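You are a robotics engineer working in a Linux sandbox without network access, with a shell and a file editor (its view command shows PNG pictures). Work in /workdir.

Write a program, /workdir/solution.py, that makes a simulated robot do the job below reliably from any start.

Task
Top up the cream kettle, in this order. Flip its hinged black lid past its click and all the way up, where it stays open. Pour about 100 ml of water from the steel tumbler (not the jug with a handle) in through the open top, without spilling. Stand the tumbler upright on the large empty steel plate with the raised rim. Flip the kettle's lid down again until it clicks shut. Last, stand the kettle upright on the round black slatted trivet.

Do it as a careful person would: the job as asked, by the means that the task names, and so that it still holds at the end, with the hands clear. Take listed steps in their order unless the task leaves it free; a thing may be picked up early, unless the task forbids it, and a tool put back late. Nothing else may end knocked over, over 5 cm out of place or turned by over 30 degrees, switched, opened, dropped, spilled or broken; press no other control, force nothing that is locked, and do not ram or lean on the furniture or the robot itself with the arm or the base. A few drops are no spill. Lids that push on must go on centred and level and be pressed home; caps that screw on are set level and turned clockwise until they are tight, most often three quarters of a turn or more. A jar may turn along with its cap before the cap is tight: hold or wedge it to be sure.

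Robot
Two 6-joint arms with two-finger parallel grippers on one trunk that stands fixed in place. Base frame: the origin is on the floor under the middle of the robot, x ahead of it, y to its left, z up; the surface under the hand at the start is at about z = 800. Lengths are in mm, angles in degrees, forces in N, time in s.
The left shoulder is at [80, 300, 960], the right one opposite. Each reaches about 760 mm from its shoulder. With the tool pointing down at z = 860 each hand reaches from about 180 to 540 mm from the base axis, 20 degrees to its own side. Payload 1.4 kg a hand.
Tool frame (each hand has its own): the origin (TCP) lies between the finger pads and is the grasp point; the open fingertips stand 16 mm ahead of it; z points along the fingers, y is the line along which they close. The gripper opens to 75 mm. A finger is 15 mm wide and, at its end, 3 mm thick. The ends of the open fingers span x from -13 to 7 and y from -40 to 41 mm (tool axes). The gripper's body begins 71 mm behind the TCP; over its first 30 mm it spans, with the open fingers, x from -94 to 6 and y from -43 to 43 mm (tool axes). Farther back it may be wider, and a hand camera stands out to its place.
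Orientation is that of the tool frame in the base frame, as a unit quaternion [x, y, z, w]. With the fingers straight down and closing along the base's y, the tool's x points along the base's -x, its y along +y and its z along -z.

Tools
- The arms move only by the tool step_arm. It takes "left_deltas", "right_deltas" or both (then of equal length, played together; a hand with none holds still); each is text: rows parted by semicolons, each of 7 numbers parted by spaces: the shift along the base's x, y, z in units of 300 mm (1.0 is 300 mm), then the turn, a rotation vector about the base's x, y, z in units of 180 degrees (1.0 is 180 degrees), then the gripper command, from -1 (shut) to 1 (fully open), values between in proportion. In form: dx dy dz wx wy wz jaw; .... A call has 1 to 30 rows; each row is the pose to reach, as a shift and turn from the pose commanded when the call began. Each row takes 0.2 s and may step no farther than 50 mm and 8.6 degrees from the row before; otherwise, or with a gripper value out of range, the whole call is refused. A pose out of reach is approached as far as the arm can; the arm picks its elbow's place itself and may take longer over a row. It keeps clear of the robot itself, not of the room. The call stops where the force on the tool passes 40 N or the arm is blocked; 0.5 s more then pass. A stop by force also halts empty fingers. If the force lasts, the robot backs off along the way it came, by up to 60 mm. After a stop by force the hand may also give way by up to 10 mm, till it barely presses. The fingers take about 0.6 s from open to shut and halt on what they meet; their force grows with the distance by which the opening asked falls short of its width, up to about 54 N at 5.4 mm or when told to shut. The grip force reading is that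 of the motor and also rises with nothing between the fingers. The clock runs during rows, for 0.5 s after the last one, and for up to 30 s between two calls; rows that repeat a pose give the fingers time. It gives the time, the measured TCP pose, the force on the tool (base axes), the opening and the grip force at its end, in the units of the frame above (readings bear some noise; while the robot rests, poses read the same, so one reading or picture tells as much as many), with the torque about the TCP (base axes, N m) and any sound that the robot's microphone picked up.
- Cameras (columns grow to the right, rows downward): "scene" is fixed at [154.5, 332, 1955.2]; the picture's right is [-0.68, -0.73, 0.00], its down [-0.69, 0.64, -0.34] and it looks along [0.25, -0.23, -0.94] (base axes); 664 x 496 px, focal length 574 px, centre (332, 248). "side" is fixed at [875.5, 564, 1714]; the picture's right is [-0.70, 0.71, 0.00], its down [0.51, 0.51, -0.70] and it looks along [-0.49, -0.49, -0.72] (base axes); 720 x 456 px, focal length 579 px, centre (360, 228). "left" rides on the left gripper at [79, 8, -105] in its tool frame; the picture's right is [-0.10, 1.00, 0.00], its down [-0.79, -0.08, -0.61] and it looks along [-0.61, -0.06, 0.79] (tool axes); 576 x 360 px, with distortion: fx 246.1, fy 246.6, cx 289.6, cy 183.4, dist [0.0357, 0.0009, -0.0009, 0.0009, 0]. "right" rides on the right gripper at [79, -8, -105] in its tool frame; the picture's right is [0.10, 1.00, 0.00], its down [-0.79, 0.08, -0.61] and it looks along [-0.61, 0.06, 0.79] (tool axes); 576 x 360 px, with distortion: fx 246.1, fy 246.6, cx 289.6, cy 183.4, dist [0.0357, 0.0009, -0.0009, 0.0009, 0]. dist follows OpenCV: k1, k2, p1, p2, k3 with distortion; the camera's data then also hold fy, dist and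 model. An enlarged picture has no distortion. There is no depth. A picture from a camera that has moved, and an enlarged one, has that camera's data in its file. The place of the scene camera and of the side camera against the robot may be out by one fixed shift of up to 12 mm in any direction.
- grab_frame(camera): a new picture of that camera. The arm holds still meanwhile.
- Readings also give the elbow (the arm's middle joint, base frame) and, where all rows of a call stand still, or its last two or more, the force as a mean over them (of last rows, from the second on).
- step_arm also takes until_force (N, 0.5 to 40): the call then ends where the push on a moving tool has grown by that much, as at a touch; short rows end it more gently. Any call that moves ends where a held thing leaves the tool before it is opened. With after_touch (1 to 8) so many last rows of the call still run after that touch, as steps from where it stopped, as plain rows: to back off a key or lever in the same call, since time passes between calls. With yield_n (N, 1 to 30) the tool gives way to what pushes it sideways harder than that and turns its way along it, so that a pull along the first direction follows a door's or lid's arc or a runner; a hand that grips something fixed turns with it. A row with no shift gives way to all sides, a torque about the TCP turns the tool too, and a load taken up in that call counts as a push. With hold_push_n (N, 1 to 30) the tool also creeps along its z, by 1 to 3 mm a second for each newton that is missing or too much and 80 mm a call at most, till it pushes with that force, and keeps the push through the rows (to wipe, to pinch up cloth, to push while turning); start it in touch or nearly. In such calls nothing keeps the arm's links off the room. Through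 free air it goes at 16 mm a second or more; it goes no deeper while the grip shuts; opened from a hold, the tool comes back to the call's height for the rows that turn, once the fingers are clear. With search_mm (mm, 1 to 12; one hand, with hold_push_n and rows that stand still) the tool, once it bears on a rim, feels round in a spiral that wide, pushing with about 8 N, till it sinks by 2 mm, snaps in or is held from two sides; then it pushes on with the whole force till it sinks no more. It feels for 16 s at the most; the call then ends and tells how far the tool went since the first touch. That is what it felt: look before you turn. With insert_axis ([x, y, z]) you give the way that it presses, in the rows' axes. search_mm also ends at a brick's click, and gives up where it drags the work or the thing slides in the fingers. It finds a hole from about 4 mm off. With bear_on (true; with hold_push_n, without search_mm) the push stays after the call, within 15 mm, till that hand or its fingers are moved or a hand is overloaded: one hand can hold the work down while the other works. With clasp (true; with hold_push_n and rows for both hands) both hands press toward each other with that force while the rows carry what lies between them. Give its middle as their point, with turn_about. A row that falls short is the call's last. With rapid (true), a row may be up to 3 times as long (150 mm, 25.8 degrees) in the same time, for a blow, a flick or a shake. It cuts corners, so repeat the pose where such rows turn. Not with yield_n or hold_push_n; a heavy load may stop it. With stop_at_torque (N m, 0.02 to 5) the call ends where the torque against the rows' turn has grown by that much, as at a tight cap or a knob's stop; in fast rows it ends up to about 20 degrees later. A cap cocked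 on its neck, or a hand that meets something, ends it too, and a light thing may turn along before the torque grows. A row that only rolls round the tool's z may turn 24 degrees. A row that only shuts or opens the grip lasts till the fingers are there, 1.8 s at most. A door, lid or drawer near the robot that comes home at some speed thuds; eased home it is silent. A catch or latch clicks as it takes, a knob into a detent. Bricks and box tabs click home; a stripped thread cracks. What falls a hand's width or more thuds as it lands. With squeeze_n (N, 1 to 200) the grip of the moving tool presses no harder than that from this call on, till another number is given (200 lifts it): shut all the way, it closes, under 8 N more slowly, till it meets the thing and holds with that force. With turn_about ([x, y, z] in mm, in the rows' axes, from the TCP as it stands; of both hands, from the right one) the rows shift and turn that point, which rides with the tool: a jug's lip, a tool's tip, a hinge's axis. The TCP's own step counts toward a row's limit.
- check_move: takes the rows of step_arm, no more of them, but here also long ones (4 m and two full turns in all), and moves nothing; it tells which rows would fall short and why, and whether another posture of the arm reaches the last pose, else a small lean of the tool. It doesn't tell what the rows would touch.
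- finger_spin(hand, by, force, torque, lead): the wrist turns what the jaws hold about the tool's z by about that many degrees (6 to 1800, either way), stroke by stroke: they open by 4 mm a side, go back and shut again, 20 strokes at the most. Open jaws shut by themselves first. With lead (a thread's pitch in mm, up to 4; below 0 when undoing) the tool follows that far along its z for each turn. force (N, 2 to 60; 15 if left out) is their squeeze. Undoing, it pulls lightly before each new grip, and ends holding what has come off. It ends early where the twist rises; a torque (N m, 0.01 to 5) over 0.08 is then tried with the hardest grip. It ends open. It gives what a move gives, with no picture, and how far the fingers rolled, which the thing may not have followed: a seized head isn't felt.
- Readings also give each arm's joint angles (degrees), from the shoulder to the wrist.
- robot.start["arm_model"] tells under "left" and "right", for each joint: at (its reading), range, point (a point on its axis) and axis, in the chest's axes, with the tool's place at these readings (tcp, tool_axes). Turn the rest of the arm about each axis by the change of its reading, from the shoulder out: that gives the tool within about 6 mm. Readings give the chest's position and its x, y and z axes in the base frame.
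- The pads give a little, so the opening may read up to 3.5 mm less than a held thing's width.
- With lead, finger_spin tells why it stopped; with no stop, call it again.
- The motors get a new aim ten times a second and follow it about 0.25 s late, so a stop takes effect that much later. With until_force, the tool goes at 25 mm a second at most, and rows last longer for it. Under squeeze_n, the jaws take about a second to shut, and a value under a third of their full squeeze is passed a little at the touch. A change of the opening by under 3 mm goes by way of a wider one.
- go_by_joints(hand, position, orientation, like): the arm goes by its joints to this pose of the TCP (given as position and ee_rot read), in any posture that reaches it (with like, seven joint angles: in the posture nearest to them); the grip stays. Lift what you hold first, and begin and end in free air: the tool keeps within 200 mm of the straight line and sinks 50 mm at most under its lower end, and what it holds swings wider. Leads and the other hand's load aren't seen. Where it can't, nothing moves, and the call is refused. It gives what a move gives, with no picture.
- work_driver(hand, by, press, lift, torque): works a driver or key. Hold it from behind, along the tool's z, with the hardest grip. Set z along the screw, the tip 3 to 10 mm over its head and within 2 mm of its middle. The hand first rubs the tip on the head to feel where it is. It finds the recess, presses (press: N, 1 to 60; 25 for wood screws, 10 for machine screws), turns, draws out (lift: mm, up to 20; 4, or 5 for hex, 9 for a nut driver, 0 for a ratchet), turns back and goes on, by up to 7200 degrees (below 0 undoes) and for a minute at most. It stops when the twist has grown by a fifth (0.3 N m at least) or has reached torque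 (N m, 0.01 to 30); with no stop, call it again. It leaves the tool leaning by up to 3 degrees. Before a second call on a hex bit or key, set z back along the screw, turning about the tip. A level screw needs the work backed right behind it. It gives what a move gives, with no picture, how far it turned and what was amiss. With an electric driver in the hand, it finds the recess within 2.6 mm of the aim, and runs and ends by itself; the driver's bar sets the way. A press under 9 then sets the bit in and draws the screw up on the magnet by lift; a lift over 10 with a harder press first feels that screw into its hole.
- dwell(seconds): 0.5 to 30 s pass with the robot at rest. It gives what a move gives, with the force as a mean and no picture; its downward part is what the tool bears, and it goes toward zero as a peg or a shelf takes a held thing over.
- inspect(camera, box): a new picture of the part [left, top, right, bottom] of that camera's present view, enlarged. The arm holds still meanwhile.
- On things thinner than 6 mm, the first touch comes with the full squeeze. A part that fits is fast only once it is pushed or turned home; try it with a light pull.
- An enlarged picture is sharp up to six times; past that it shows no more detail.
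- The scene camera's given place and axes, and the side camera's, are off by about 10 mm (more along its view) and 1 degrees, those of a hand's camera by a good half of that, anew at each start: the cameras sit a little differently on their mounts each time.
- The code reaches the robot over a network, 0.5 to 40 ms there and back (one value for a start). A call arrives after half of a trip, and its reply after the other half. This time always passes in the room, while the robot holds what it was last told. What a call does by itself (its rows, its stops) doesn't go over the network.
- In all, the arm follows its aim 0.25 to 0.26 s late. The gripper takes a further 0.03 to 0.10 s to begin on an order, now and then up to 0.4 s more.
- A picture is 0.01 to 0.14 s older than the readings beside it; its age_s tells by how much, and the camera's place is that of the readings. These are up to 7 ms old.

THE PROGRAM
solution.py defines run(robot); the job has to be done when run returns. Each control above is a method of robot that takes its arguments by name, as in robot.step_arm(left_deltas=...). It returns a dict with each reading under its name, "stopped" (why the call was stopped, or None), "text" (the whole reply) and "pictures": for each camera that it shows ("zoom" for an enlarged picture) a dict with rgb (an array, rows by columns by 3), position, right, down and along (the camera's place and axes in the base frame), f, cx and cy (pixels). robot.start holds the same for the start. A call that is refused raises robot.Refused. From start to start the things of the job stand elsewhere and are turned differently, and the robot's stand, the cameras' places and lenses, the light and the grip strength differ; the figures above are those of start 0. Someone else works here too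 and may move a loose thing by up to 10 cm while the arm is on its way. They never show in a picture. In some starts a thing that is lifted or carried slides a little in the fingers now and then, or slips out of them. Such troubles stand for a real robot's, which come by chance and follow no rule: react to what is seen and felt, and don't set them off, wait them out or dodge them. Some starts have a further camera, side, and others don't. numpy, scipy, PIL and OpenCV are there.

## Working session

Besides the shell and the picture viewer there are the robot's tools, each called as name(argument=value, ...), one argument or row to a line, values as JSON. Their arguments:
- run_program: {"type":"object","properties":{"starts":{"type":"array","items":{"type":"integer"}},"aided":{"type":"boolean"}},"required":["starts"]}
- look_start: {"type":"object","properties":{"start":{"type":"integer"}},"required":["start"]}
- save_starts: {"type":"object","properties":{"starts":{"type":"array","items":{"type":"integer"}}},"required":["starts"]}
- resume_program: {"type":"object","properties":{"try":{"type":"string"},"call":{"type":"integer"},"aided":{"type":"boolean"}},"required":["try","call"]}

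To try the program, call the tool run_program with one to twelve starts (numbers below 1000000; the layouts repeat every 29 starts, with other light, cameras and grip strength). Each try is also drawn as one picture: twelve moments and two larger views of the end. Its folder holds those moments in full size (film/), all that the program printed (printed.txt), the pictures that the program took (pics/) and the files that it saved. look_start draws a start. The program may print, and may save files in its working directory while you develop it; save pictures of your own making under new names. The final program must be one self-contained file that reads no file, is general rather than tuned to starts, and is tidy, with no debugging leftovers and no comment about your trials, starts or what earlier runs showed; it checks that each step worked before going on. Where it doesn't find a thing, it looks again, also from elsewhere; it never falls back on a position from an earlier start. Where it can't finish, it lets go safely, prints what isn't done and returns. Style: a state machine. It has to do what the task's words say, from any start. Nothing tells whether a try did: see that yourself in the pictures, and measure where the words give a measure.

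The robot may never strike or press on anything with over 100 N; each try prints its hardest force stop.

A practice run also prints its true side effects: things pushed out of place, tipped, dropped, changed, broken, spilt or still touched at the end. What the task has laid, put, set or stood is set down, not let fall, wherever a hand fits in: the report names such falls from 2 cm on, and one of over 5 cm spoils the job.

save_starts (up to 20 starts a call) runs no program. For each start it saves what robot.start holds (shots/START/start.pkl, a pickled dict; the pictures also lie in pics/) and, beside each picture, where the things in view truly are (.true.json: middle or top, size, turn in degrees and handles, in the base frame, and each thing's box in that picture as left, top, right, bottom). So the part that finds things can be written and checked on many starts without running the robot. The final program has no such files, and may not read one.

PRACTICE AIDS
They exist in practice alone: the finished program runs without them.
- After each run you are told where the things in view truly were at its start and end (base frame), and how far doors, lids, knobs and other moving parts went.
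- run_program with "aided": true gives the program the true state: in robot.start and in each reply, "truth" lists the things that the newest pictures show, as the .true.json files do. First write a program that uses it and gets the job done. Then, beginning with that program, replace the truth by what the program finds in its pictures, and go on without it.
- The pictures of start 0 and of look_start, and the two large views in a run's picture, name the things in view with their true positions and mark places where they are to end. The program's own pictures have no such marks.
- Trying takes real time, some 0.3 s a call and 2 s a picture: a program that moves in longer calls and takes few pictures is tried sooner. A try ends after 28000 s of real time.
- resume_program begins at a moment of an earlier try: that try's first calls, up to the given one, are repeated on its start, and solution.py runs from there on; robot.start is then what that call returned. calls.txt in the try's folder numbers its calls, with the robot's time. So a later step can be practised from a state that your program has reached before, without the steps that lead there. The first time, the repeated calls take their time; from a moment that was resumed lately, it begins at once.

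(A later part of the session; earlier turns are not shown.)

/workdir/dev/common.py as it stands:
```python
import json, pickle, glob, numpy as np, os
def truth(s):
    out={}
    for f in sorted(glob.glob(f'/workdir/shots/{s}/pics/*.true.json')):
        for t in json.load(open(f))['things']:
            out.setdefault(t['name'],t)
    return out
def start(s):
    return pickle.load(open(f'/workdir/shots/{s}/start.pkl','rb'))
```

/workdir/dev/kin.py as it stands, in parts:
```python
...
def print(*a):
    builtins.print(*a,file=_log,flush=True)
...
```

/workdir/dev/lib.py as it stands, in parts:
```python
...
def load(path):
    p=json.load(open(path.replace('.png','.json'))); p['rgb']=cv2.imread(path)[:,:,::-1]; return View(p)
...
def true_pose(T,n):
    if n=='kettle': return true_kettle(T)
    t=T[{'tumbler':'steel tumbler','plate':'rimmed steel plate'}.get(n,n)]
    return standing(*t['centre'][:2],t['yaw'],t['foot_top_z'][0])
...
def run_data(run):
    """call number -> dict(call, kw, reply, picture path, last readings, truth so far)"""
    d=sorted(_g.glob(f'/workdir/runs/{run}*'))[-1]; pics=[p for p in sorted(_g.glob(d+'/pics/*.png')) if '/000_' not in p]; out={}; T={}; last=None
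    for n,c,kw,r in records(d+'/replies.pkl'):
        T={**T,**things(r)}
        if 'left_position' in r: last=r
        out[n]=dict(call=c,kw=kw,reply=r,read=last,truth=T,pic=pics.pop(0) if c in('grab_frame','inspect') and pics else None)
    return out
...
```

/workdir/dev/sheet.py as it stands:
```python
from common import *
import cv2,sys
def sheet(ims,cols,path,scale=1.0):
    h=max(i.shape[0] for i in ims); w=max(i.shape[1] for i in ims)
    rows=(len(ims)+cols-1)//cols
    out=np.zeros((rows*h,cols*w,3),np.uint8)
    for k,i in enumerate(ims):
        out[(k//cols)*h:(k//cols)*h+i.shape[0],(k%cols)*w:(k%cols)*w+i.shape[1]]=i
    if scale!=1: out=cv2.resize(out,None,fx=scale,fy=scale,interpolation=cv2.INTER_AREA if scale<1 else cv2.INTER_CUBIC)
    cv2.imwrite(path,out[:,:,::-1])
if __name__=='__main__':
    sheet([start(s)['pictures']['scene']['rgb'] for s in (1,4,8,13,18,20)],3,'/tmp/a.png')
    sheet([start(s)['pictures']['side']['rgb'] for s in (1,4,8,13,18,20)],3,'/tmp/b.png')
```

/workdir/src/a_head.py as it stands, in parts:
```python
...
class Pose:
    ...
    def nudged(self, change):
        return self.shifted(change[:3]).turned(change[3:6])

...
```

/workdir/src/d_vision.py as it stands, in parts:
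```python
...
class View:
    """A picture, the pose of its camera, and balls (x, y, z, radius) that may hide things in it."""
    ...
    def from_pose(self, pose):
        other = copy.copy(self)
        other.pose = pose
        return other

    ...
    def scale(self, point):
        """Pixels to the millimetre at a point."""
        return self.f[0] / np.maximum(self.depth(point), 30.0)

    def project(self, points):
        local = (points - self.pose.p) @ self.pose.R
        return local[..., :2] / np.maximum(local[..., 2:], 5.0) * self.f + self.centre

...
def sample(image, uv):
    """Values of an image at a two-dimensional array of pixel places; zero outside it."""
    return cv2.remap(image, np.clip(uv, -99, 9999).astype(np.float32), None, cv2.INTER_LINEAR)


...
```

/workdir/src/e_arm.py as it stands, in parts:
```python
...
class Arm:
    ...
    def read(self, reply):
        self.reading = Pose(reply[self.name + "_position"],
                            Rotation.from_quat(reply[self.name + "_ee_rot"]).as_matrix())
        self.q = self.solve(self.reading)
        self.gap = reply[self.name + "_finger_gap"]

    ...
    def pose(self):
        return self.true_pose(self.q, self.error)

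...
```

```bash
cd /workdir; cat src/g_plans.py; cat dev/lib.py dev/prelude.py dev/ed.py dev/show.py
```

```text
# ---------------------------------------------------------------- choosing grips

LID_SWING = 92.0        # the soft wrist has to be led past the lid's stop
CARRY_HEIGHT = 48.0
KETTLE_WEIGHT = 15.0    # with the joints' friction under it


@dataclass
class Check:
    """A pose that an arm has to reach, the clearance that is ample there, and what it may touch."""
    room: Room
    arm: Arm
    pose: Pose
    ample: float
    touch: tuple = ()
    gap: float = None

    def margin(self):
        return self.arm.margin(self.pose)

    def clearance(self):
        return self.room.clearance(self.arm, self.pose, self.touch, self.gap)


@dataclass
class Grasp:
    """How an arm takes hold of a thing: from near, opened to gap, it goes to pose and shuts to one of the widths."""
    arm: Arm
    name: str
    near: Pose
    pose: Pose
    gap: float
    widths: tuple

    def checks(self, room, ample, touch):
        return [Check(room, self.arm, pose, ample, touch, self.gap) for pose in (self.pose, self.near)]

    def holds(self):
        return self.widths[0] < self.arm.gap < self.widths[1]


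def shortage(value, ample):
    return 100.0 * max(1 - value / ample, 0.0) ** 2


def best_plan(options, what, ample_margin=25.0):
    """Of options (cost, checks, plan) the one with the most room to spare, as (cost, plan)."""
    ranked = [(cost + shortage(min(check.margin() for check in checks), ample_margin), checks, plan)
              for cost, checks, plan in options if all(check.margin() > 3 for check in checks)]
    least, best = np.inf, None
    for cost, checks, plan in sorted(ranked, key=lambda option: option[0]):
        worst = 0.0
        for check in checks:
            if cost + worst >= least:
                break
            lack = shortage(check.clearance(), check.ample)
            worst = max(worst, lack if lack < 60 else np.inf)
        if cost + worst < least:
            least, best = cost + worst, plan
            best_plan.kept = what, least, checks  #D
    if best is None:
        raise OutOfReach(f"no way was found to {what}")
    return least, best


def cost_of(planner, *arguments):
    try:
        return planner(*arguments)[0]
    except OutOfReach:
        return np.inf


def azimuths(arm, point, step=10):
    """Directions from which an arm may come at a point, each with how far it is from straight."""
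    return [(bearing(point - arm.base) + aside, abs(aside)) for aside in range(-80, 81, step)]


def knob_grasp(arm, kettle, azimuth, pitch, angle=0.0):
    """The grasp of the knob at a lid angle; azimuth and pitch are those over the lid."""
    lid = kettle @ lid_pose(angle)
    pose = lid @ Pose(KNOB, tool(azimuth, pitch)) @ Pose((4, 0, -4))
    return Grasp(arm, "kettle", backed(pose, 52).shifted(20 * lid.R[:, 2]), pose, 56.0, (16, 29))


def plan_lid(room, first, last):
    """Grasps of the knob along the lid's swing between two angles. It may swivel between the pads."""
    kettle = room.poses["kettle"]
    angles = np.linspace(first, last, 13)
    rooms = [room.imagined(lid=angle) for angle in angles[::4]]

    def swing(arm, azimuth, pitches, angles):
        return [knob_grasp(arm, kettle, azimuth - kettle.yaw, np.interp(angle, (0, LID_OPEN), pitches), angle)
                for angle in angles]

    def options():
        for arm in room.arms:
            for (azimuth, aside), shut, raised in product(azimuths(arm, kettle.p), (28, 38, 50), (38, 50, 65)):
                way = swing(arm, azimuth, (shut, raised), angles[::4])
                checks = [check for grasp, trial in zip(way, rooms) for check in grasp.checks(trial, 18, ("lid",))]
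                yield 0.05 * aside + 0.3 * abs(shut - 38) + 0.4 * abs(raised - shut), checks, (arm, azimuth, (shut, raised))

    cost, plan = best_plan(options(), "swing the lid")
    return cost, swing(*plan, angles)


def sweep_cost(room, turn):
    """How near the handle and the switch come to other things when the kettle is turned on the spot."""
    kettle, cost = room.poses["kettle"], 0.06 * abs(turn)
    poses = [kettle.turned(angle * Z) for angle in np.linspace(0, turn, int(abs(turn) / 6) + 2)]
    for name, price in (("tumbler", np.inf), ("plate", np.inf), ("trivet", 25.0)):
        gaps = [room.distance(name, np.insert(pose(JUTTING), 3, 0.0, 1)) for pose in poses]
        if min(gaps) < min(12.0, gaps[0] - 2):
            cost += price
    return cost + 8.0 * any(15 < pose.yaw < 60 for pose in poses)


def plan_turn(room, turn):
    """Grasps of the knob that turn the kettle on the spot, by as much of a turn as one stroke gives."""
    kettle = room.poses["kettle"]

    def options():
        fewest = int(abs(turn) / 105) + 1
        for strokes in (fewest, fewest + 1, fewest + 3):
            rooms = [room.imagined(kettle.turned(angle * Z)) for angle in np.linspace(0, turn / strokes, 5)]
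            for arm in room.arms:
                for (azimuth, aside), pitch in product(azimuths(arm, kettle.p, 20), (40, 52)):
                    way = [knob_grasp(arm, trial.poses["kettle"], azimuth - kettle.yaw - turn / strokes / 2, pitch)
                           for trial in rooms]
                    checks = [check for grasp, trial in zip(way, rooms) for check in grasp.checks(trial, 18, ("lid",))]
                    yield 20.0 * (strokes - fewest) + 0.05 * aside + 0.3 * (pitch - 40), checks, way

    return best_plan(options(), "turn the kettle")


def rim_grasp(arm, pose):
    return Grasp(arm, "tumbler", pose.shifted(50 * Z - 8 * heading(bearing(pose.R[:, 2]))), pose, 36.0, (1.5, 15))


def rim_pinch(arm, azimuth):
    """A hand that pinches the tumbler's wall on the arm's own side, in the tumbler's frame.

    The rim is wider than the jaws open, so the tumbler cannot be held firmly round its body.
    """
    return Pose(R=rot(azimuth * Z)) @ Pose((3.0, 33.5 * arm.side, 86.0), rot(-13.5 * arm.side * X) @ tool(0, 32))


def tumbler_load(arm, weight):
    held = rim_pinch(arm, 0).shifted(2 * Z).inverse()
    return Load("tumbler", held, held(38 * Z), 8.0, weight)


def plan_tumbler(room, arm, foot):
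    """The azimuth from which an arm takes the tumbler from a place, or sets it down there."""
    def options():
        for azimuth, aside in azimuths(arm, foot, 8):
            grasp = rim_grasp(arm, rim_pinch(arm, azimuth).shifted(foot))
            checks = grasp.checks(room, 30, ("tumbler", "plate", "counter"))
            yield 0.1 * aside + 0.3 * max(abs(azimuth) - 40, 0), checks, azimuth

    return best_plan(options(), "reach the tumbler's place")


def pouring(kettle, load, azimuth, direction, rise, forward, tilt):
    """The hand that tilts the tumbler toward a direction, with its lip over the kettle's mouth.

    The lip is raised by rise, and kept off the lid by being so far forward, toward the spout.
    """
    height = MOUTH + rise + np.interp(tilt, (0, 25, 45, 70, 90), (96, 85, 40, 14, 5))
    lip = kettle((-forward, 0, height)) - 15 * heading(direction)
    upright = Pose(lip - TUMBLER_HEIGHT * Z - LIP_RADIUS * heading(direction), rot(azimuth * Z))
    return upright.turned(tilt * heading(direction + 90), lip) @ load.pose.inverse()


def plan_pour(room, arm):
    """Azimuth, direction, rise and forward for pouring."""
    kettle = room.poses["kettle"]

    def options():
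        for (azimuth, aside), way, rise, forward in product(azimuths(arm, kettle.p), (90, 105, 120, 135),
                                                            (25, 40), (5, 18)):
            plan = azimuth, azimuth - way * arm.side, rise, forward
            checks = [Check(room, arm, pouring(kettle, arm.load, *plan, tilt), 30) for tilt in (70, 55, 42, 28)]
            yield 0.05 * aside + 0.2 * abs(way - 105) + 0.4 * (rise - 25) + 0.3 * (forward - 5), checks, plan

    return best_plan(options(), "pour")


def handle_grasp(arm, pose):
    return Grasp(arm, "kettle", backed(pose, 70).turned(8 * arm.side * Z), pose, 60.0, (19, 31))


def bar_grip(arm, azimuth):
    """A level hand with one finger over the handle's top bar and one under it, in the kettle's frame.

    Held anywhere else, the full kettle twists between the pads.
    """
    return Pose(TOP_BAR, tool(-azimuth * arm.side, 0, 90 * arm.side)) @ Pose((-6, 0, 17))


def kettle_load(held, weight):
    return Load("kettle", held, held((10, 0, 80)), 25.0, weight)


def raised(spot):
    return Pose((*spot.p[:2], COUNTER + CARRY_HEIGHT), spot.R)


def plan_carry(room, foot):
    """The grasp that carries the kettle to a place, and the kettle's pose there. The less the arm sags, the better."""
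    kettle = room.poses["kettle"]

    def sag(arm, pose):
        q = arm.joints(pose)
        return length(arm.true_pose(q + arm.sag(q, KETTLE_WEIGHT), arm.error).p - pose.p)

    def options():
        for arm, azimuth, turn in product(room.arms, (112, 118, 124), range(-30, 31, 5)):
            grip = bar_grip(arm, azimuth)
            spot = Pose(foot, kettle.R).turned((bearing(foot - arm.base) - bearing(kettle.p - arm.base) + turn) * Z)
            take, leave = handle_grasp(arm, kettle @ grip), handle_grasp(arm, spot @ grip)
            laden = arm.holding(kettle_load(grip.inverse(), KETTLE_WEIGHT))
            checks = (take.checks(room, 12, ("kettle", "lid")) + leave.checks(room.imagined(spot), 12, ("kettle", "lid"))
                      + [Check(room, laden, raised(kettle).toward(raised(spot), share) @ grip, 15) for share in (0, 0.5, 1)])
            yield 0.5 * (sag(laden, take.pose) + sag(laden, leave.pose)) + 0.7 * abs(azimuth - 118), checks, (take, spot)

    return best_plan(options(), "carry the kettle", 14.0)


def work_cost(room, arm):
    """How tight it is to work the lid, and for an arm to take the tumbler and pour."""
    opened = room.imagined(lid=LID_OPEN)
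    try:
        return (plan_pour(opened, arm.holding(tumbler_load(arm, 2.4)))[0]
                + plan_tumbler(opened, arm, room.poses["tumbler"].p)[0] + plan_lid(room, 0, LID_SWING)[0])
    except OutOfReach:
        return np.inf


def best_turn(room, cost, step):
    """The turn of the kettle on the spot that gives the least cost(room), as (cost, turn)."""
    kettle, best = room.poses["kettle"], (cost(room), 0)
    for turn in range(step, 360, step):
        price, turn = min((20.0 + sweep_cost(room, way), way) for way in (turn, turn - 360))
        if price < best[0]:
            best = min(best, (price + cost(room.imagined(kettle.turned(turn * Z))), turn), key=lambda way: way[0])
    return best


def better_place(room, arm):
    """A free place for the kettle, a little nearer to an arm, where the work is least tight, as (cost, place)."""
    kettle = room.poses["kettle"]
    front = min(pose.p[0] for name, pose in room.poses.items() if name != "tumbler")
    places = []
    for back, aside in product((0, 50), (0, 50, 100)):
        foot = np.array([max(kettle.p[0] - back, front), kettle.p[1] + aside * arm.side, COUNTER])
        trial = room.imagined(Pose(foot, kettle.R))
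        if all(trial.apart("kettle", name) > least for name, least in (("tumbler", 150), ("plate", 230), ("trivet", 200))):
            yaws = range(-120, 121, 30)
            places.append((min(work_cost(trial.imagined(standing(*foot[:2], yaw)), arm) for yaw in yaws), *foot))
    least, *foot = min(places, default=(np.inf,))
    return least, np.array(foot)


import glob as _g, json, sys, time, os, pickle
for _f in sorted(_g.glob('/workdir/src/[a-y]_*.py')):
    exec(compile(open(_f).read(),_f,'exec'))
from common import truth, start
from sheet import sheet
np.set_printoptions(precision=1,suppress=True,linewidth=170)
def load(path):
    p=json.load(open(path.replace('.png','.json'))); p['rgb']=cv2.imread(path)[:,:,::-1]; return View(p)
def true_kettle(T):
    l=T['kettle lid']; k=T['kettle']
    P=[l['pivot'],k['handles'][0],k['centre']]; Q=[(60.7,0),(124.2,0),(30.2,0)]
    if abs(l['now'])<0.1: P+=[l['centre'],l['handles'][0]]; Q+=[(2.2,0),(-13.8,0)]
    yaw=np.degrees(np.arctan2(-l['axis'][0],l['axis'][1])); yaw+=0.5*wrap(k['yaw']-yaw)
    c=np.mean([np.array(p)-q[0]*heading(yaw) for p,q in zip(P,Q)],0)
    return standing(c[0],c[1],yaw,k['foot_top_z'][0])
def true_pose(T,n):
    if n=='kettle': return true_kettle(T)
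    t=T[{'tumbler':'steel tumbler','plate':'rimmed steel plate'}.get(n,n)]
    return standing(*t['centre'][:2],t['yaw'],t['foot_top_z'][0])
def draw(view,meshes,k=1,cover=None,count=900,gain=1.0):
    im=cv2.resize(view.rgb,None,fx=k,fy=k,interpolation=cv2.INTER_CUBIC)
    if gain!=1: im=(255*(im/255.)**(1/gain)).astype(np.uint8)
    for m in meshes if isinstance(meshes,(list,tuple)) else [meshes]:
        for u,v in (Outline(view,m,count,cover).uv+0.5)*k-0.5:
            im[int(round(v)),int(round(u))]=(0,255,0)
    return im
def nudge(pose,x): return Pose(pose.p+x[:3],rot(x[3:6])@pose.R)
def shift_align(view,mesh,px=150,blur=2.5):
    o=Outline(view,mesh,300); F=view.edge_field(blur)
    g=np.arange(-px,px+1,2.); D=np.stack(np.meshgrid(g,g),-1).reshape(-1,2)
    sc=o.agreement(F,o.uv[None]+D[:,None]); d=D[sc.argmax()]
    c=o.uv.mean(0); r=lambda uv: unit(view.pose.R@np.append((uv-view.centre)/view.f,1))
    return np.degrees(np.cross(r(c+d),r(c))),sc.max()
def data(s,tag=''): return [d for d in pickle.load(open(f'/workdir/runs/008_start{s}/data.pkl','rb')) if tag in d['tag']]
class Fake:
    def __init__(s,st): s.start=st
def note_move(*a): pass
def note(*a):
    if os.environ.get('V'): print(*a)
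def note_fit(*a): pass
def note_pose(*a): pass
def records(path):
    out=[]; f=open(path,'rb')
    while True:
        try: out.append(pickle.load(f))
        except EOFError: return out
def things(r):
    t=r.get('truth') or []; return {x['name']:x for x in (t['things'] if isinstance(t,dict) else t)}
def run_data(run):
    """call number -> dict(call, kw, reply, picture path, last readings, truth so far)"""
    d=sorted(_g.glob(f'/workdir/runs/{run}*'))[-1]; pics=[p for p in sorted(_g.glob(d+'/pics/*.png')) if '/000_' not in p]; out={}; T={}; last=None
    for n,c,kw,r in records(d+'/replies.pkl'):
        T={**T,**things(r)}
        if 'left_position' in r: last=r
        out[n]=dict(call=c,kw=kw,reply=r,read=last,truth=T,pic=pics.pop(0) if c in('grab_frame','inspect') and pics else None)
    return out
def read_pose(r,h): return Pose(r[h+'_position'],Rotation.from_quat(r[h+'_ee_rot']).as_matrix())
import pickle as _pickle, time as _time
np.set_printoptions(precision=1, suppress=True, linewidth=200)
_LOG = open("log.txt", "w")
_STATE = dict(n=0, truth={}, time=0, rec=[])
_NAMES = {"tumbler": "steel tumbler", "plate": "rimmed steel plate"}
def note(*a):
    print(f"[{_STATE['n']} {_STATE['time']:.0f}s]", *[round(float(x), 2) if isinstance(x, (float, np.floating)) else x for x in a], file=_LOG, flush=True)
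def note_move(arm, r):
    extra = {k: v for k, v in r.items() if k.split('_', 1)[-1] not in ('position', 'ee_rot', 'force', 'mean force', 'torque', 'finger_gap', 'gripper_force', 'joint angles', 'elbow') and not k.startswith('chest') and 'joints allow' not in k and k not in ('text', 'truth', 'pictures', 'time') and v is not None}
    p = arm.pose
    note("   mv", arm.name[0], p.p, "e", p.p - arm.aim.p, turn_of(p.R @ arm.aim.R.T), "F", np.array(r[arm.name + "_force"]), "gap", arm.gap, "w", arm.load.weight if arm.load else "", *(["!!", extra] if extra else []))
    w = arm.load.weight if arm.load else 0
    _pickle.dump((arm.name, arm.solve(arm.command), arm.q, arm.joints(arm.aim), arm.lean, arm.sag(arm.q, 1.0) if arm.load else np.zeros(6), w), open("moves.pkl", "ab"))
def _true(name):
    T = _STATE["truth"]
    if _NAMES.get(name, name) not in T: return None
    t = T[_NAMES.get(name, name)]
    if name == "kettle" and "kettle lid" in T:
        l = T["kettle lid"]; yaw = t["yaw"]
        c = np.mean([np.array(p) - q * heading(yaw) for p, q in ((l["pivot"], 60.7), (t["handles"][0], 124.2), (t["centre"], 30.2))], 0)
        return np.array([c[0], c[1], t["foot_top_z"][0], yaw, t["tilt"], l["now"]])
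    return np.array([*t["centre"][:2], t["foot_top_z"][0], t["yaw"], t["tilt"]])
def note_pose(tag, name, pose, *a):
    note(tag, name, np.array([*pose.p, pose.yaw, pose.tilt]), *a, "TRUE", _true(name))
class _Robot:
    def __init__(s, r):
        s._r = r; s.start = r.start; s.Refused = r.Refused; s._keep("start", {}, r.start)
    def _keep(s, n, kw, r):
        if r.get("truth"):
            t = r["truth"]; _STATE["truth"].update({x["name"]: x for x in (t["things"] if isinstance(t, dict) else t)})
        _STATE["time"] = r.get("time", _STATE["time"])
        _pickle.dump((_STATE["n"], n, kw, {k: v for k, v in r.items() if k != "pictures"}), open("replies.pkl", "ab"))
    def __getattr__(s, n):
        def f(**kw):
            _STATE["n"] += 1; r = getattr(s._r, n)(**kw); s._keep(n, kw, r); return r
        return f
def note_fit(tag, terms):
    for k, (v, m, c) in enumerate(terms):
        im = (255 * (v.rgb / 255.) ** 0.7).astype(np.uint8)
        for u, w in Outline(v, m, 1000, c).uv: im[int(round(w)), int(round(u))] = (0, 255, 0)
        cv2.imwrite(f"f{_STATE['n']:03d}_{tag}{k}.png", im[:, :, ::-1])
_run = run
def run(robot):
    t = _time.process_time()
    try: _run(_Robot(robot))
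    finally: note("END cpu", _time.process_time() - t)
def sub(f,*pairs):
    p='/workdir/src/'+f; s=open(p).read()
    for a,b in zip(pairs[::2],pairs[1::2]):
        assert s.count(a)==1,(f,a,s.count(a)); s=s.replace(a,b)
    open(p,'w').write(s)
def cut(f,a,b,new):
    p='/workdir/src/'+f; s=open(p).read(); i=s.index(a); j=s.index(b,i+1) if b else len(s)
    open(p,'w').write(s[:i]+new+s[j:])
import sys,glob,cv2
from sheet import sheet
# show.py RUN cols scale pattern...
run=sorted(glob.glob(f'/workdir/runs/{sys.argv[1]}'))
fs=[f for r in run for p in sys.argv[4:] for f in sorted(glob.glob(f'{r}/{p}'))]
print(*[f.split('/')[-1] for f in fs])
sheet([cv2.imread(f)[:,:,::-1] for f in fs],int(sys.argv[2]),'/tmp/a.png',float(sys.argv[3]))
```

```bash
cd /workdir; ls runs | tail -8; ls runs/024_start8 | head -100 | tr '\n' ' '; awk '/===== take_kettle/{f=1} f' runs/024_start8/log.txt | sed -E 's/ +/ /g' | cut -c1-200
```

```text
022_start24
023_start24
024_start0
024_start1
024_start14
024_start20
024_start28
024_start8
calls.txt f006_mount0.png f010_mount0.png f012_kettle0.png f013_tumbler0.png f014_plate0.png f015_trivet0.png f017_camera0.png f019_camera0.png f021_camera0.png f023_kettle0.png f025_camera0.png f027_camera0.png f029_camera0.png f031_kettle0.png f032_kettle0.png f033_tumbler0.png f034_plate0.png f035_trivet0.png f037_kettle0.png f038_sight0.png f050_kettle0.png f051_tumbler0.png f052_plate0.png f053_trivet0.png f055_kettle0.png f056_sight0.png f068_kettle0.png f069_tumbler0.png f070_plate0.png f071_trivet0.png f073_kettle0.png f074_sight0.png f086_kettle0.png f087_tumbler0.png f088_plate0.png f089_trivet0.png f091_kettle0.png f092_sight0.png f104_kettle0.png f105_tumbler0.png f106_plate0.png f107_trivet0.png f110_tumbler0.png f111_sight0.png f119_load0.png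 f119_load1.png f121_kettle0.png f123_load0.png f123_load1.png f129_plate0.png f131_load0.png f131_load1.png f140_tumbler0.png f142_kettle0.png f143_tumbler0.png f144_plate0.png f145_trivet0.png f147_kettle0.png f148_sight0.png f161_kettle0.png f162_tumbler0.png f163_plate0.png f164_trivet0.png f166_kettle0.png f167_sight0.png f179_kettle0.png f180_tumbler0.png f181_plate0.png f182_trivet0.png f184_kettle0.png f185_sight0.png f191_kettle0.png f192_trivet0.png f196_kettle0.png f198_kettle0.png f199_trivet0.png f205_kettle0.png f207_kettle0.png f208_tumbler0.png f209_plate0.png f210_trivet0.png film film.png log.txt moves.pkl pics printed.txt replies.pkl solution.py [182 312s] ===== take_kettle
[182 312s] plan carry the kettle right 76 margin 12 clear 21
[183 326s] mv r [ 557.7 -215.8 979.3] e [-0.3 -0.1 -0.2] [-0. 0.1 -0.5] F [-4.9 0.3 2.6] gap 75.2 w 
[184 326s] measure kettle [503.1 -94.8 800. -43.6 0. ] lid 0.17 sup 0.82 share 1.0 TRUE [503.8 -95.9 800. -44. 0. -0. ]
[185 326s] sight right kettle [ 0.4 -4.7 -3.3] [71.]
[186 328s] mv r [ 557.8 -215.1 981.6] e [-0.2 0.5 2.1] [-0.1 -0.5 0.3] F [-3.4 0.7 1.6] gap 60.0 w 
[187 330s] mv r [ 565.8 -190.3 978.2] e [ 0.3 -1.6 -1.3] [ 0.3 0.4 -0.3] F [-3.5 -1.2 2.3] gap 60.0 w 
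[188 331s] mv r [ 572.1 -163.3 978.4] e [ 0. 1.8 -1.1] [-0.4 -0. 0.1] F [-2.8 -0.9 0.7] gap 60.0 w 
[189 332s] mv r [ 576.3 -149.1 981.1] e [-0.5 -0.8 1.6] [ 0.3 -0.3 -0.1] F [-3.3 -0.6 1.9] gap 60.0 w 
[189 332s] at kettle [503.1 -94.8 800. -43.6 0. ] TRUE [504.1 -95.9 800. -44. 0. -0. ]
[190 334s] mv r [ 575.3 -147.3 979.9] e [-1.5 0.9 0.4] [0.3 0.4 0.7] F [-1.3 -0.9 0.3] gap 24.8 w 
[190 334s] gripped kettle [503.1 -94.8 800. -43.6 0. ] TRUE [504.9 -96.8 800. -43. 0. -0. ]
[191 334s] measure kettle [504.3 -95.7 800. -42.6 0. ] lid -0.07 sup 0.85 share 0.79 TRUE [504.9 -96.8 800. -43. 0. -0. ]
[191 334s] ===== carry_kettle
[192 334s] measure trivet [ 470. -345.1 800. 174.8 0. ] lid -0.07 sup 0.91 share 0.48 TRUE [ 470. -345. 800. -5. 0.]
[192 334s] miss [ -34.2 -249.4 0. ]
[193 336s] mv r [ 575.1 -147.4 980.1] e [-1.7 0.8 0.6] [0.3 0.4 0.7] F [ 1.2 -1.3 -0.2] gap 24.8 w 0.0
[194 338s] mv r [ 575.3 -147.4 981.3] e [-0. -0.1 1.4] [ 0.1 -0.2 0. ] F [-0.5 -0.3 -4.7] gap 24.8 w 5.0
[195 344s] mv r [ 494.5 -429. 993.6] e [-1.1 0.1 -4.3] [ 0.9 1. -0.1] F [-1.9 1.2 0.4] gap 23.2 w 3.0
[195 344s] hop kettle [ 466.2 -342.1 815.5 -79.9 1.3] TRUE [ 470.7 -345. 806. -79. 5. -0. ]
[196 344s] measure kettle [ 470.9 -349.9 818. -78. 0. ] lid 0.14 sup 0.62 share 0.91 TRUE [ 470.7 -345. 806. -79. 5. -0. ]
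[197 344s] candidate kettle 0.37
[198 344s] measure kettle [ 471. -350. 818. -78.3 0. ] lid 0.28 sup 0.58 share 0.93 TRUE [ 470.7 -345. 806. -79. 5. -0. ]
[199 344s] measure trivet [ 470.3 -345.5 800. 174.4 0. ] lid 0.28 sup 0.65 share 0.21 TRUE [ 470. -346. 790. -5. 5.]
[199 344s] miss [-1. 4.9 0. ]
[200 355s] mv r [ 495.1 -429.3 992.6] e [-0.5 -0.2 -5.4] [ 1.2 1.1 -0.2] F [-0.6 0.5 0. ] gap 23.2 w 3.0
[201 357s] mv r [ 495.3 -429.5 992.7] e [ 0.8 -0.5 -0.8] [ 0.1 0.1 -0.2] F [-0.8 -0.2 -1.2] gap 60.4 w 
[202 358s] mv r [ 472.7 -445.1 990.9] e [-0.5 1.6 -1.9] [-0. 0. 0.4] F [ 1.9 -1.4 -3.4] gap 60.4 w 
[203 360s] mv r [ 440.3 -472.3 994.1] e [0.4 0.1 1.4] [-0.1 -0.1 -0. ] F [ 3.7 -1.4 -2.1] gap 60.4 w 
[203 360s] let go kettle [ 471. -350. 818. -78.3 0. ] TRUE [ 472. -349.3 802. -79. 7. -0. ]
[203 360s] ===== assess
[204 366s] mv r [ 244.8 -300.8 1080. ] e [-0.2 -0.8 0. ] [-0. 0. 0.] F [ 0.2 -1.6 -2.6] gap 60.4 w 
[205 366s] measure kettle [ 473.4 -356.8 818. -77.6 0. ] lid 0.97 sup 0.59 share 1.0 TRUE [ 472. -349.3 802. -79. 7. -0. ]
[206 366s] candidate kettle 0.36
[207 366s] measure kettle [ 473.4 -357. 818. -77.5 0. ] lid 0.62 sup 0.6 share 1.0 TRUE [ 472. -349.3 802. -79. 7. -0. ]
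[208 366s] measure tumbler [468.1 322.8 805. 4.9 0. ] lid 0.62 sup 0.91 share 1.0 TRUE [468. 323. 804. -68. 0.]
[209 366s] measure plate [467.3 322.5 800. -1.8 0. ] lid 0.62 sup 0.89 share 0.96 TRUE [467. 322. 800. 0. 0.]
[210 366s] measure trivet [ 470.3 -346.5 800. 178.7 0. ] lid 0.62 sup 0.53 share 0.23 TRUE [ 470. -346. 786. -5. 7.]
[210 366s] ===== finish
[210 366s] END cpu 110.03
```

```bash
cd /workdir/dev; cat > /tmp/e.py <<'E'
from lib import *
for s in range(29):
    T=truth(s)
    if s==0: print(list(T))
    tv=T['trivet']; names=[n for n in T if n not in('kettle','kettle lid','steel tumbler','rimmed steel plate','trivet')]
    print(s,'trivet',np.array(tv['centre']),round(tv['yaw']),tv['tilt'],' '.join(f"{n[:10]}{np.round(T[n]['centre'][:2]).astype(int)}" for n in names if 'centre' in T[n] and n[:6]!='kettle'))
E
./py /tmp/e.py
```

```text
['kettle lid', 'steel tumbler', 'kettle', 'rimmed steel plate', 'trivet', 'kettle switch', 'kitchen scale tare button', 'spoon', 'noodle saucepan', 'kitchen scale', 'school tiffin box lid', 'school tiffin box', 'fork', 'checked dish cloth', 'masala cup', 'batter pot']
0 trivet [ 457. -292.  809.] 58 0 kitchen sc[ 629 -370] spoon[632 245] noodle sau[699 332] kitchen sc[ 715 -315] school tif[685  75] school tif[685  75] fork[748 215] checked di[ 714 -107] masala cup[805 275] batter pot[700 610]
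1 trivet [ 580. -310.  809.] -90 0 kitchen sc[ 729 -370] spoon[732 245] noodle sau[799 332] kitchen sc[ 815 -315] school tif[785  75]
2 trivet [ 499. -282.  809.] -91 0 kitchen sc[ 629 -320] spoon[632 295] noodle sau[699 382] kitchen sc[ 715 -265] school tif[685 125] school tif[685 125] fork[748 265] checked di[714 -57] masala cup[805 325]
3 trivet [ 527. -187.  809.] 3 0 kitchen sc[ 679 -270] spoon[682 345] school tif[735 175] school tif[735 175] kitchen sc[ 765 -215] noodle sau[749 432] fork[798 315]
4 trivet [ 559. -300.  809.] 95 0 kitchen sc[ 729 -320] spoon[732 295] noodle sau[799 382] kitchen sc[ 815 -265] school tif[785 125] school tif[785 125]
5 trivet [ 487. -334.  809.] 89 0 kitchen sc[ 679 -370] spoon[682 245] noodle sau[749 332] kitchen sc[ 765 -315] school tif[735  75] school tif[735  75] fork[798 215] checked di[ 764 -107]
6 trivet [ 519. -293.  809.] -3 0 kitchen sc[ 679 -320] spoon[682 295] noodle sau[749 382] kitchen sc[ 765 -265] school tif[735 125] school tif[735 125] fork[798 265] checked di[764 -57]
7 trivet [ 485. -288.  809.] 177 0 kitchen sc[ 679 -370] spoon[682 245] noodle sau[749 332] kitchen sc[ 765 -315] school tif[735  75] school tif[735  75] fork[798 215] checked di[ 764 -107]
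8 trivet [ 470. -345.  809.] -5 0 kitchen sc[ 679 -370] spoon[682 245] noodle sau[749 332] kitchen sc[ 765 -315] school tif[735  75] school tif[735  75] checked di[ 764 -107] fork[798 215]
9 trivet [ 462. -269.  809.] -177 0 kitchen sc[ 679 -320] spoon[682 295] noodle sau[749 382] kitchen sc[ 765 -265] school tif[735 125] school tif[735 125] fork[798 265] checked di[764 -57]
10 trivet [ 541. -294.  809.] -95 0 kitchen sc[ 729 -320] spoon[732 295] noodle sau[799 382] kitchen sc[ 815 -265] school tif[785 125] school tif[785 125]
11 trivet [ 530. -260.  809.] -90 0 kitchen sc[ 679 -320] spoon[682 295] noodle sau[749 382] kitchen sc[ 765 -265] school tif[735 125] school tif[735 125] fork[798 265]
12 trivet [ 489. -340.  809.] 87 0 kitchen sc[ 629 -370] spoon[632 245] noodle sau[699 332] kitchen sc[ 715 -315] school tif[685  75] school tif[685  75] fork[748 215] checked di[ 714 -107] masala cup[805 275] batter pot[700 610]
13 trivet [ 496. -336.  809.] -163 0 kitchen sc[ 679 -370] spoon[682 245] noodle sau[749 332] kitchen sc[ 765 -315] school tif[735  75] school tif[735  75] fork[798 215] checked di[ 764 -107]
14 trivet [ 481. -276.  809.] 91 0 kitchen sc[ 679 -320] spoon[682 295] noodle sau[749 382] kitchen sc[ 765 -265] school tif[735 125] school tif[735 125] fork[798 265]
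15 trivet [ 494. -283.  809.] -160 0 kitchen sc[ 679 -320] spoon[682 295] noodle sau[749 382] kitchen sc[ 765 -265] school tif[735 125] school tif[735 125] fork[798 265] checked di[764 -57]
16 trivet [ 558. -244.  809.] 173 0 kitchen sc[ 729 -270] spoon[732 345] school tif[785 175] school tif[785 175] kitchen sc[ 815 -215] noodle sau[799 432]
17 trivet [ 593. -303.  809.] -1 0 kitchen sc[ 729 -320] spoon[732 295] noodle sau[799 382] kitchen sc[ 815 -265] school tif[785 125] school tif[785 125]
18 trivet [ 480. -260.  809.] -90 0 kitchen sc[ 629 -320] kitchen sc[ 715 -265] spoon[632 295] checked di[714 -57] noodle sau[699 382] school tif[685 125] school tif[685 125]
19 trivet [ 486. -283.  809.] -26 0 kitchen sc[ 679 -320] spoon[682 295] noodle sau[749 382] kitchen sc[ 765 -265] school tif[735 125] school tif[735 125] fork[798 265] checked di[764 -57]
20 trivet [ 630. -360.  809.] -90 0 kitchen sc[ 779 -420] spoon[782 195]
21 trivet [ 560. -330.  809.] -86 0 kitchen sc[ 729 -370] spoon[732 245] noodle sau[799 332] kitchen sc[ 815 -315]
22 trivet [ 530. -210.  809.] -90 0 kitchen sc[ 679 -270] spoon[682 345] school tif[735 175] school tif[735 175] kitchen sc[ 765 -215] noodle sau[749 432] fork[798 315]
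23 trivet [ 519. -261.  809.] 2 0 kitchen sc[ 679 -320] spoon[682 295] noodle sau[749 382] kitchen sc[ 765 -265] school tif[735 125] school tif[735 125] fork[798 265] checked di[764 -57]
24 trivet [ 480. -210.  809.] -90 0 kitchen sc[ 629 -270] spoon[632 345] school tif[685 175] school tif[685 175] kitchen sc[ 715 -215] noodle sau[699 432] fork[748 315] masala cup[805 375] checked di[714  -7]
25 trivet [ 580. -210.  809.] -90 0 kitchen sc[ 729 -270] spoon[732 345] school tif[785 175] school tif[785 175] kitchen sc[ 815 -215] noodle sau[799 432]
26 trivet [ 492. -299.  809.] 5 0 kitchen sc[ 679 -320] spoon[682 295] noodle sau[749 382] kitchen sc[ 765 -265] school tif[735 125] school tif[735 125] fork[798 265] checked di[764 -57]
27 trivet [ 558. -338.  809.] 78 0 kitchen sc[ 729 -370] spoon[732 245] noodle sau[799 332] kitchen sc[ 815 -315]
28 trivet [ 468. -244.  809.] -1 0 kitchen sc[ 629 -320] spoon[632 295] noodle sau[699 382] kitchen sc[ 715 -265] school tif[685 125] school tif[685 125] fork[748 265] checked di[714 -57] masala cup[805 325]
```

```bash
cd /workdir/dev; ls ../runs/024_start8/film; grep -E "survey|   trivet" ../runs/024_start8/log.txt | head; cat > /tmp/e.py <<'E'
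from lib import *
# orthophoto of the counter plane round the trivet
def ortho(v,x0,x1,y0,y1,k=2,z=800):
    xs=np.arange(x1,x0,-1/k); ys=np.arange(y1,y0,-1/k)
    P=np.stack(np.broadcast_arrays(xs[:,None],ys[None],z),-1).astype(float)
    im=sample(v.rgb,v.project(P)).copy()
    for x in range(-(-x0//50)*50,x1,50): cv2.line(im,(0,int((x1-x)*k)),(10,int((x1-x)*k)),(255,0,0)); cv2.putText(im,str(x),(12,int((x1-x)*k)+4),0,0.4,(255,0,0))
    for y in range(-(-y0//50)*50,y1,50): cv2.line(im,(int((y1-y)*k),0),(int((y1-y)*k),10),(255,0,0)); cv2.putText(im,str(y),(int((y1-y)*k)-15,22),0,0.4,(255,0,0))
    return im
import re
ims=[]
for s in (8,0):
    d=f'/workdir/runs/024_start{s}'
    x=np.array(re.search(r'survey \[([^\]]*)\]',open(d+'/log.txt').read()).group(1).split(),float)
    R=run_data(f'024_start{s}')
    for n in (11,):
        v=load(R[n]['pic']); v=v.from_pose(v.pose.nudged(x)); ims.append(ortho(v,320,650,-520,-200))
sheet(ims,2,'/tmp/a.png',1)
E
./py /tmp/e.py
```

```text
00_0s.png
01_15s.png
02_48s.png
03_75s.png
04_98s.png
05_125s.png
06_160s.png
07_189s.png
08_235s.png
09_276s.png
10_344s.png
11_376s.png
[0 0s] ===== survey
[15 14s] survey [ 2.8 -0.7 -9.1 -1.   0.   0.5] [85.9 76.3 86.5 85.7 90.6]
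[15 14s]    trivet [ 470.  -345.1  800.   174.7    0. ] TRUE [ 470. -345.  800.   -5.    0.]
```

View /tmp/a.png

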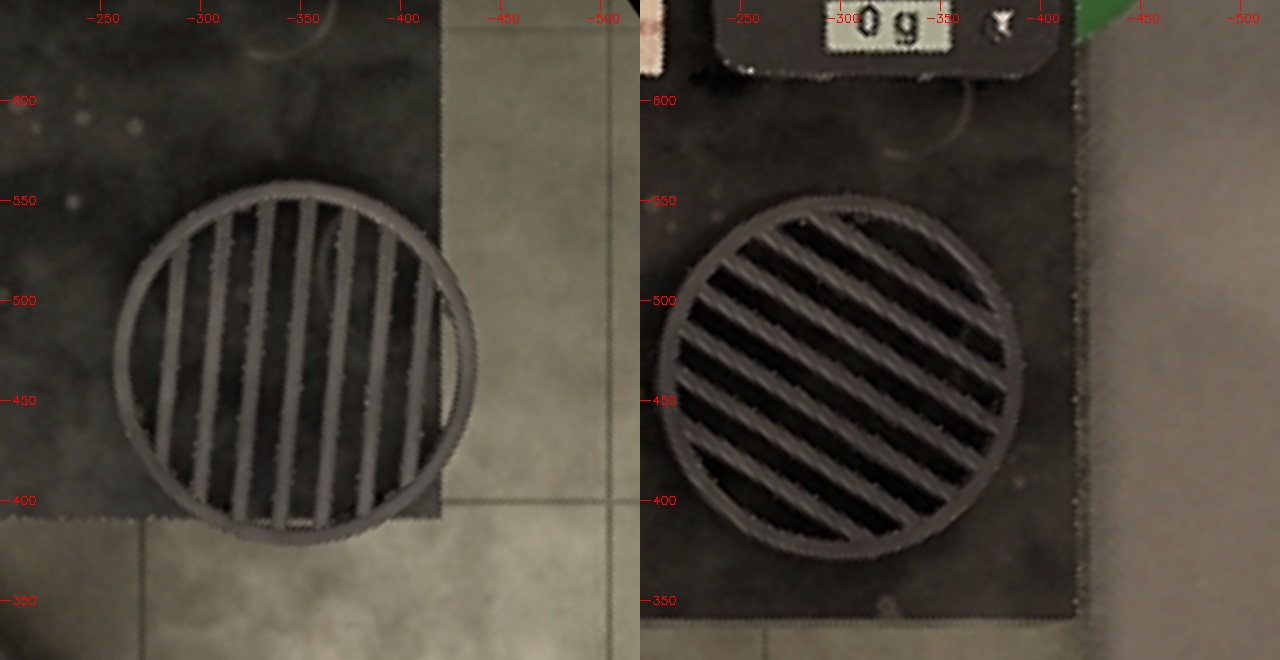

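```bash
cd /workdir/dev; cat > /tmp/e.py <<'E'
from lib import *
ims=[]
for s in (8,4,17,26,9,10):
    T=truth(s); st=start(s); tv=true_pose(T,'trivet')
    if s==8: print(T['trivet'])
    for c in ('side','right'):
        if c not in st['pictures']: ims.append(np.zeros((300,300,3),np.uint8)); continue
        v=View(st['pictures'][c]); uv=v.project(tv.p); r=int(130*v.scale(tv.p))
        im=cv2.getRectSubPix(v.rgb,(2*r,2*r),tuple(map(float,uv)))
        if c=='right': im=v.rgb
        im=cv2.resize(im,(480,300) if c=='right' else (300,300),interpolation=cv2.INTER_CUBIC)
        ims.append((255*(im/255.)**0.6).astype(np.uint8))
rows=[np.hstack(ims[i:i+4]) for i in range(0,12,4)]
cv2.imwrite('/tmp/a.png',np.vstack(rows)[:,:,::-1])
E
./py /tmp/e.py
```

```text
{'name': 'trivet', 'centre': [470.0, -345.0, 809.0], 'size': [180.0, 180.0, 18.0], 'yaw': -5.0, 'tilt': 0, 'foot_top_z': [800.0, 818.0]}
```

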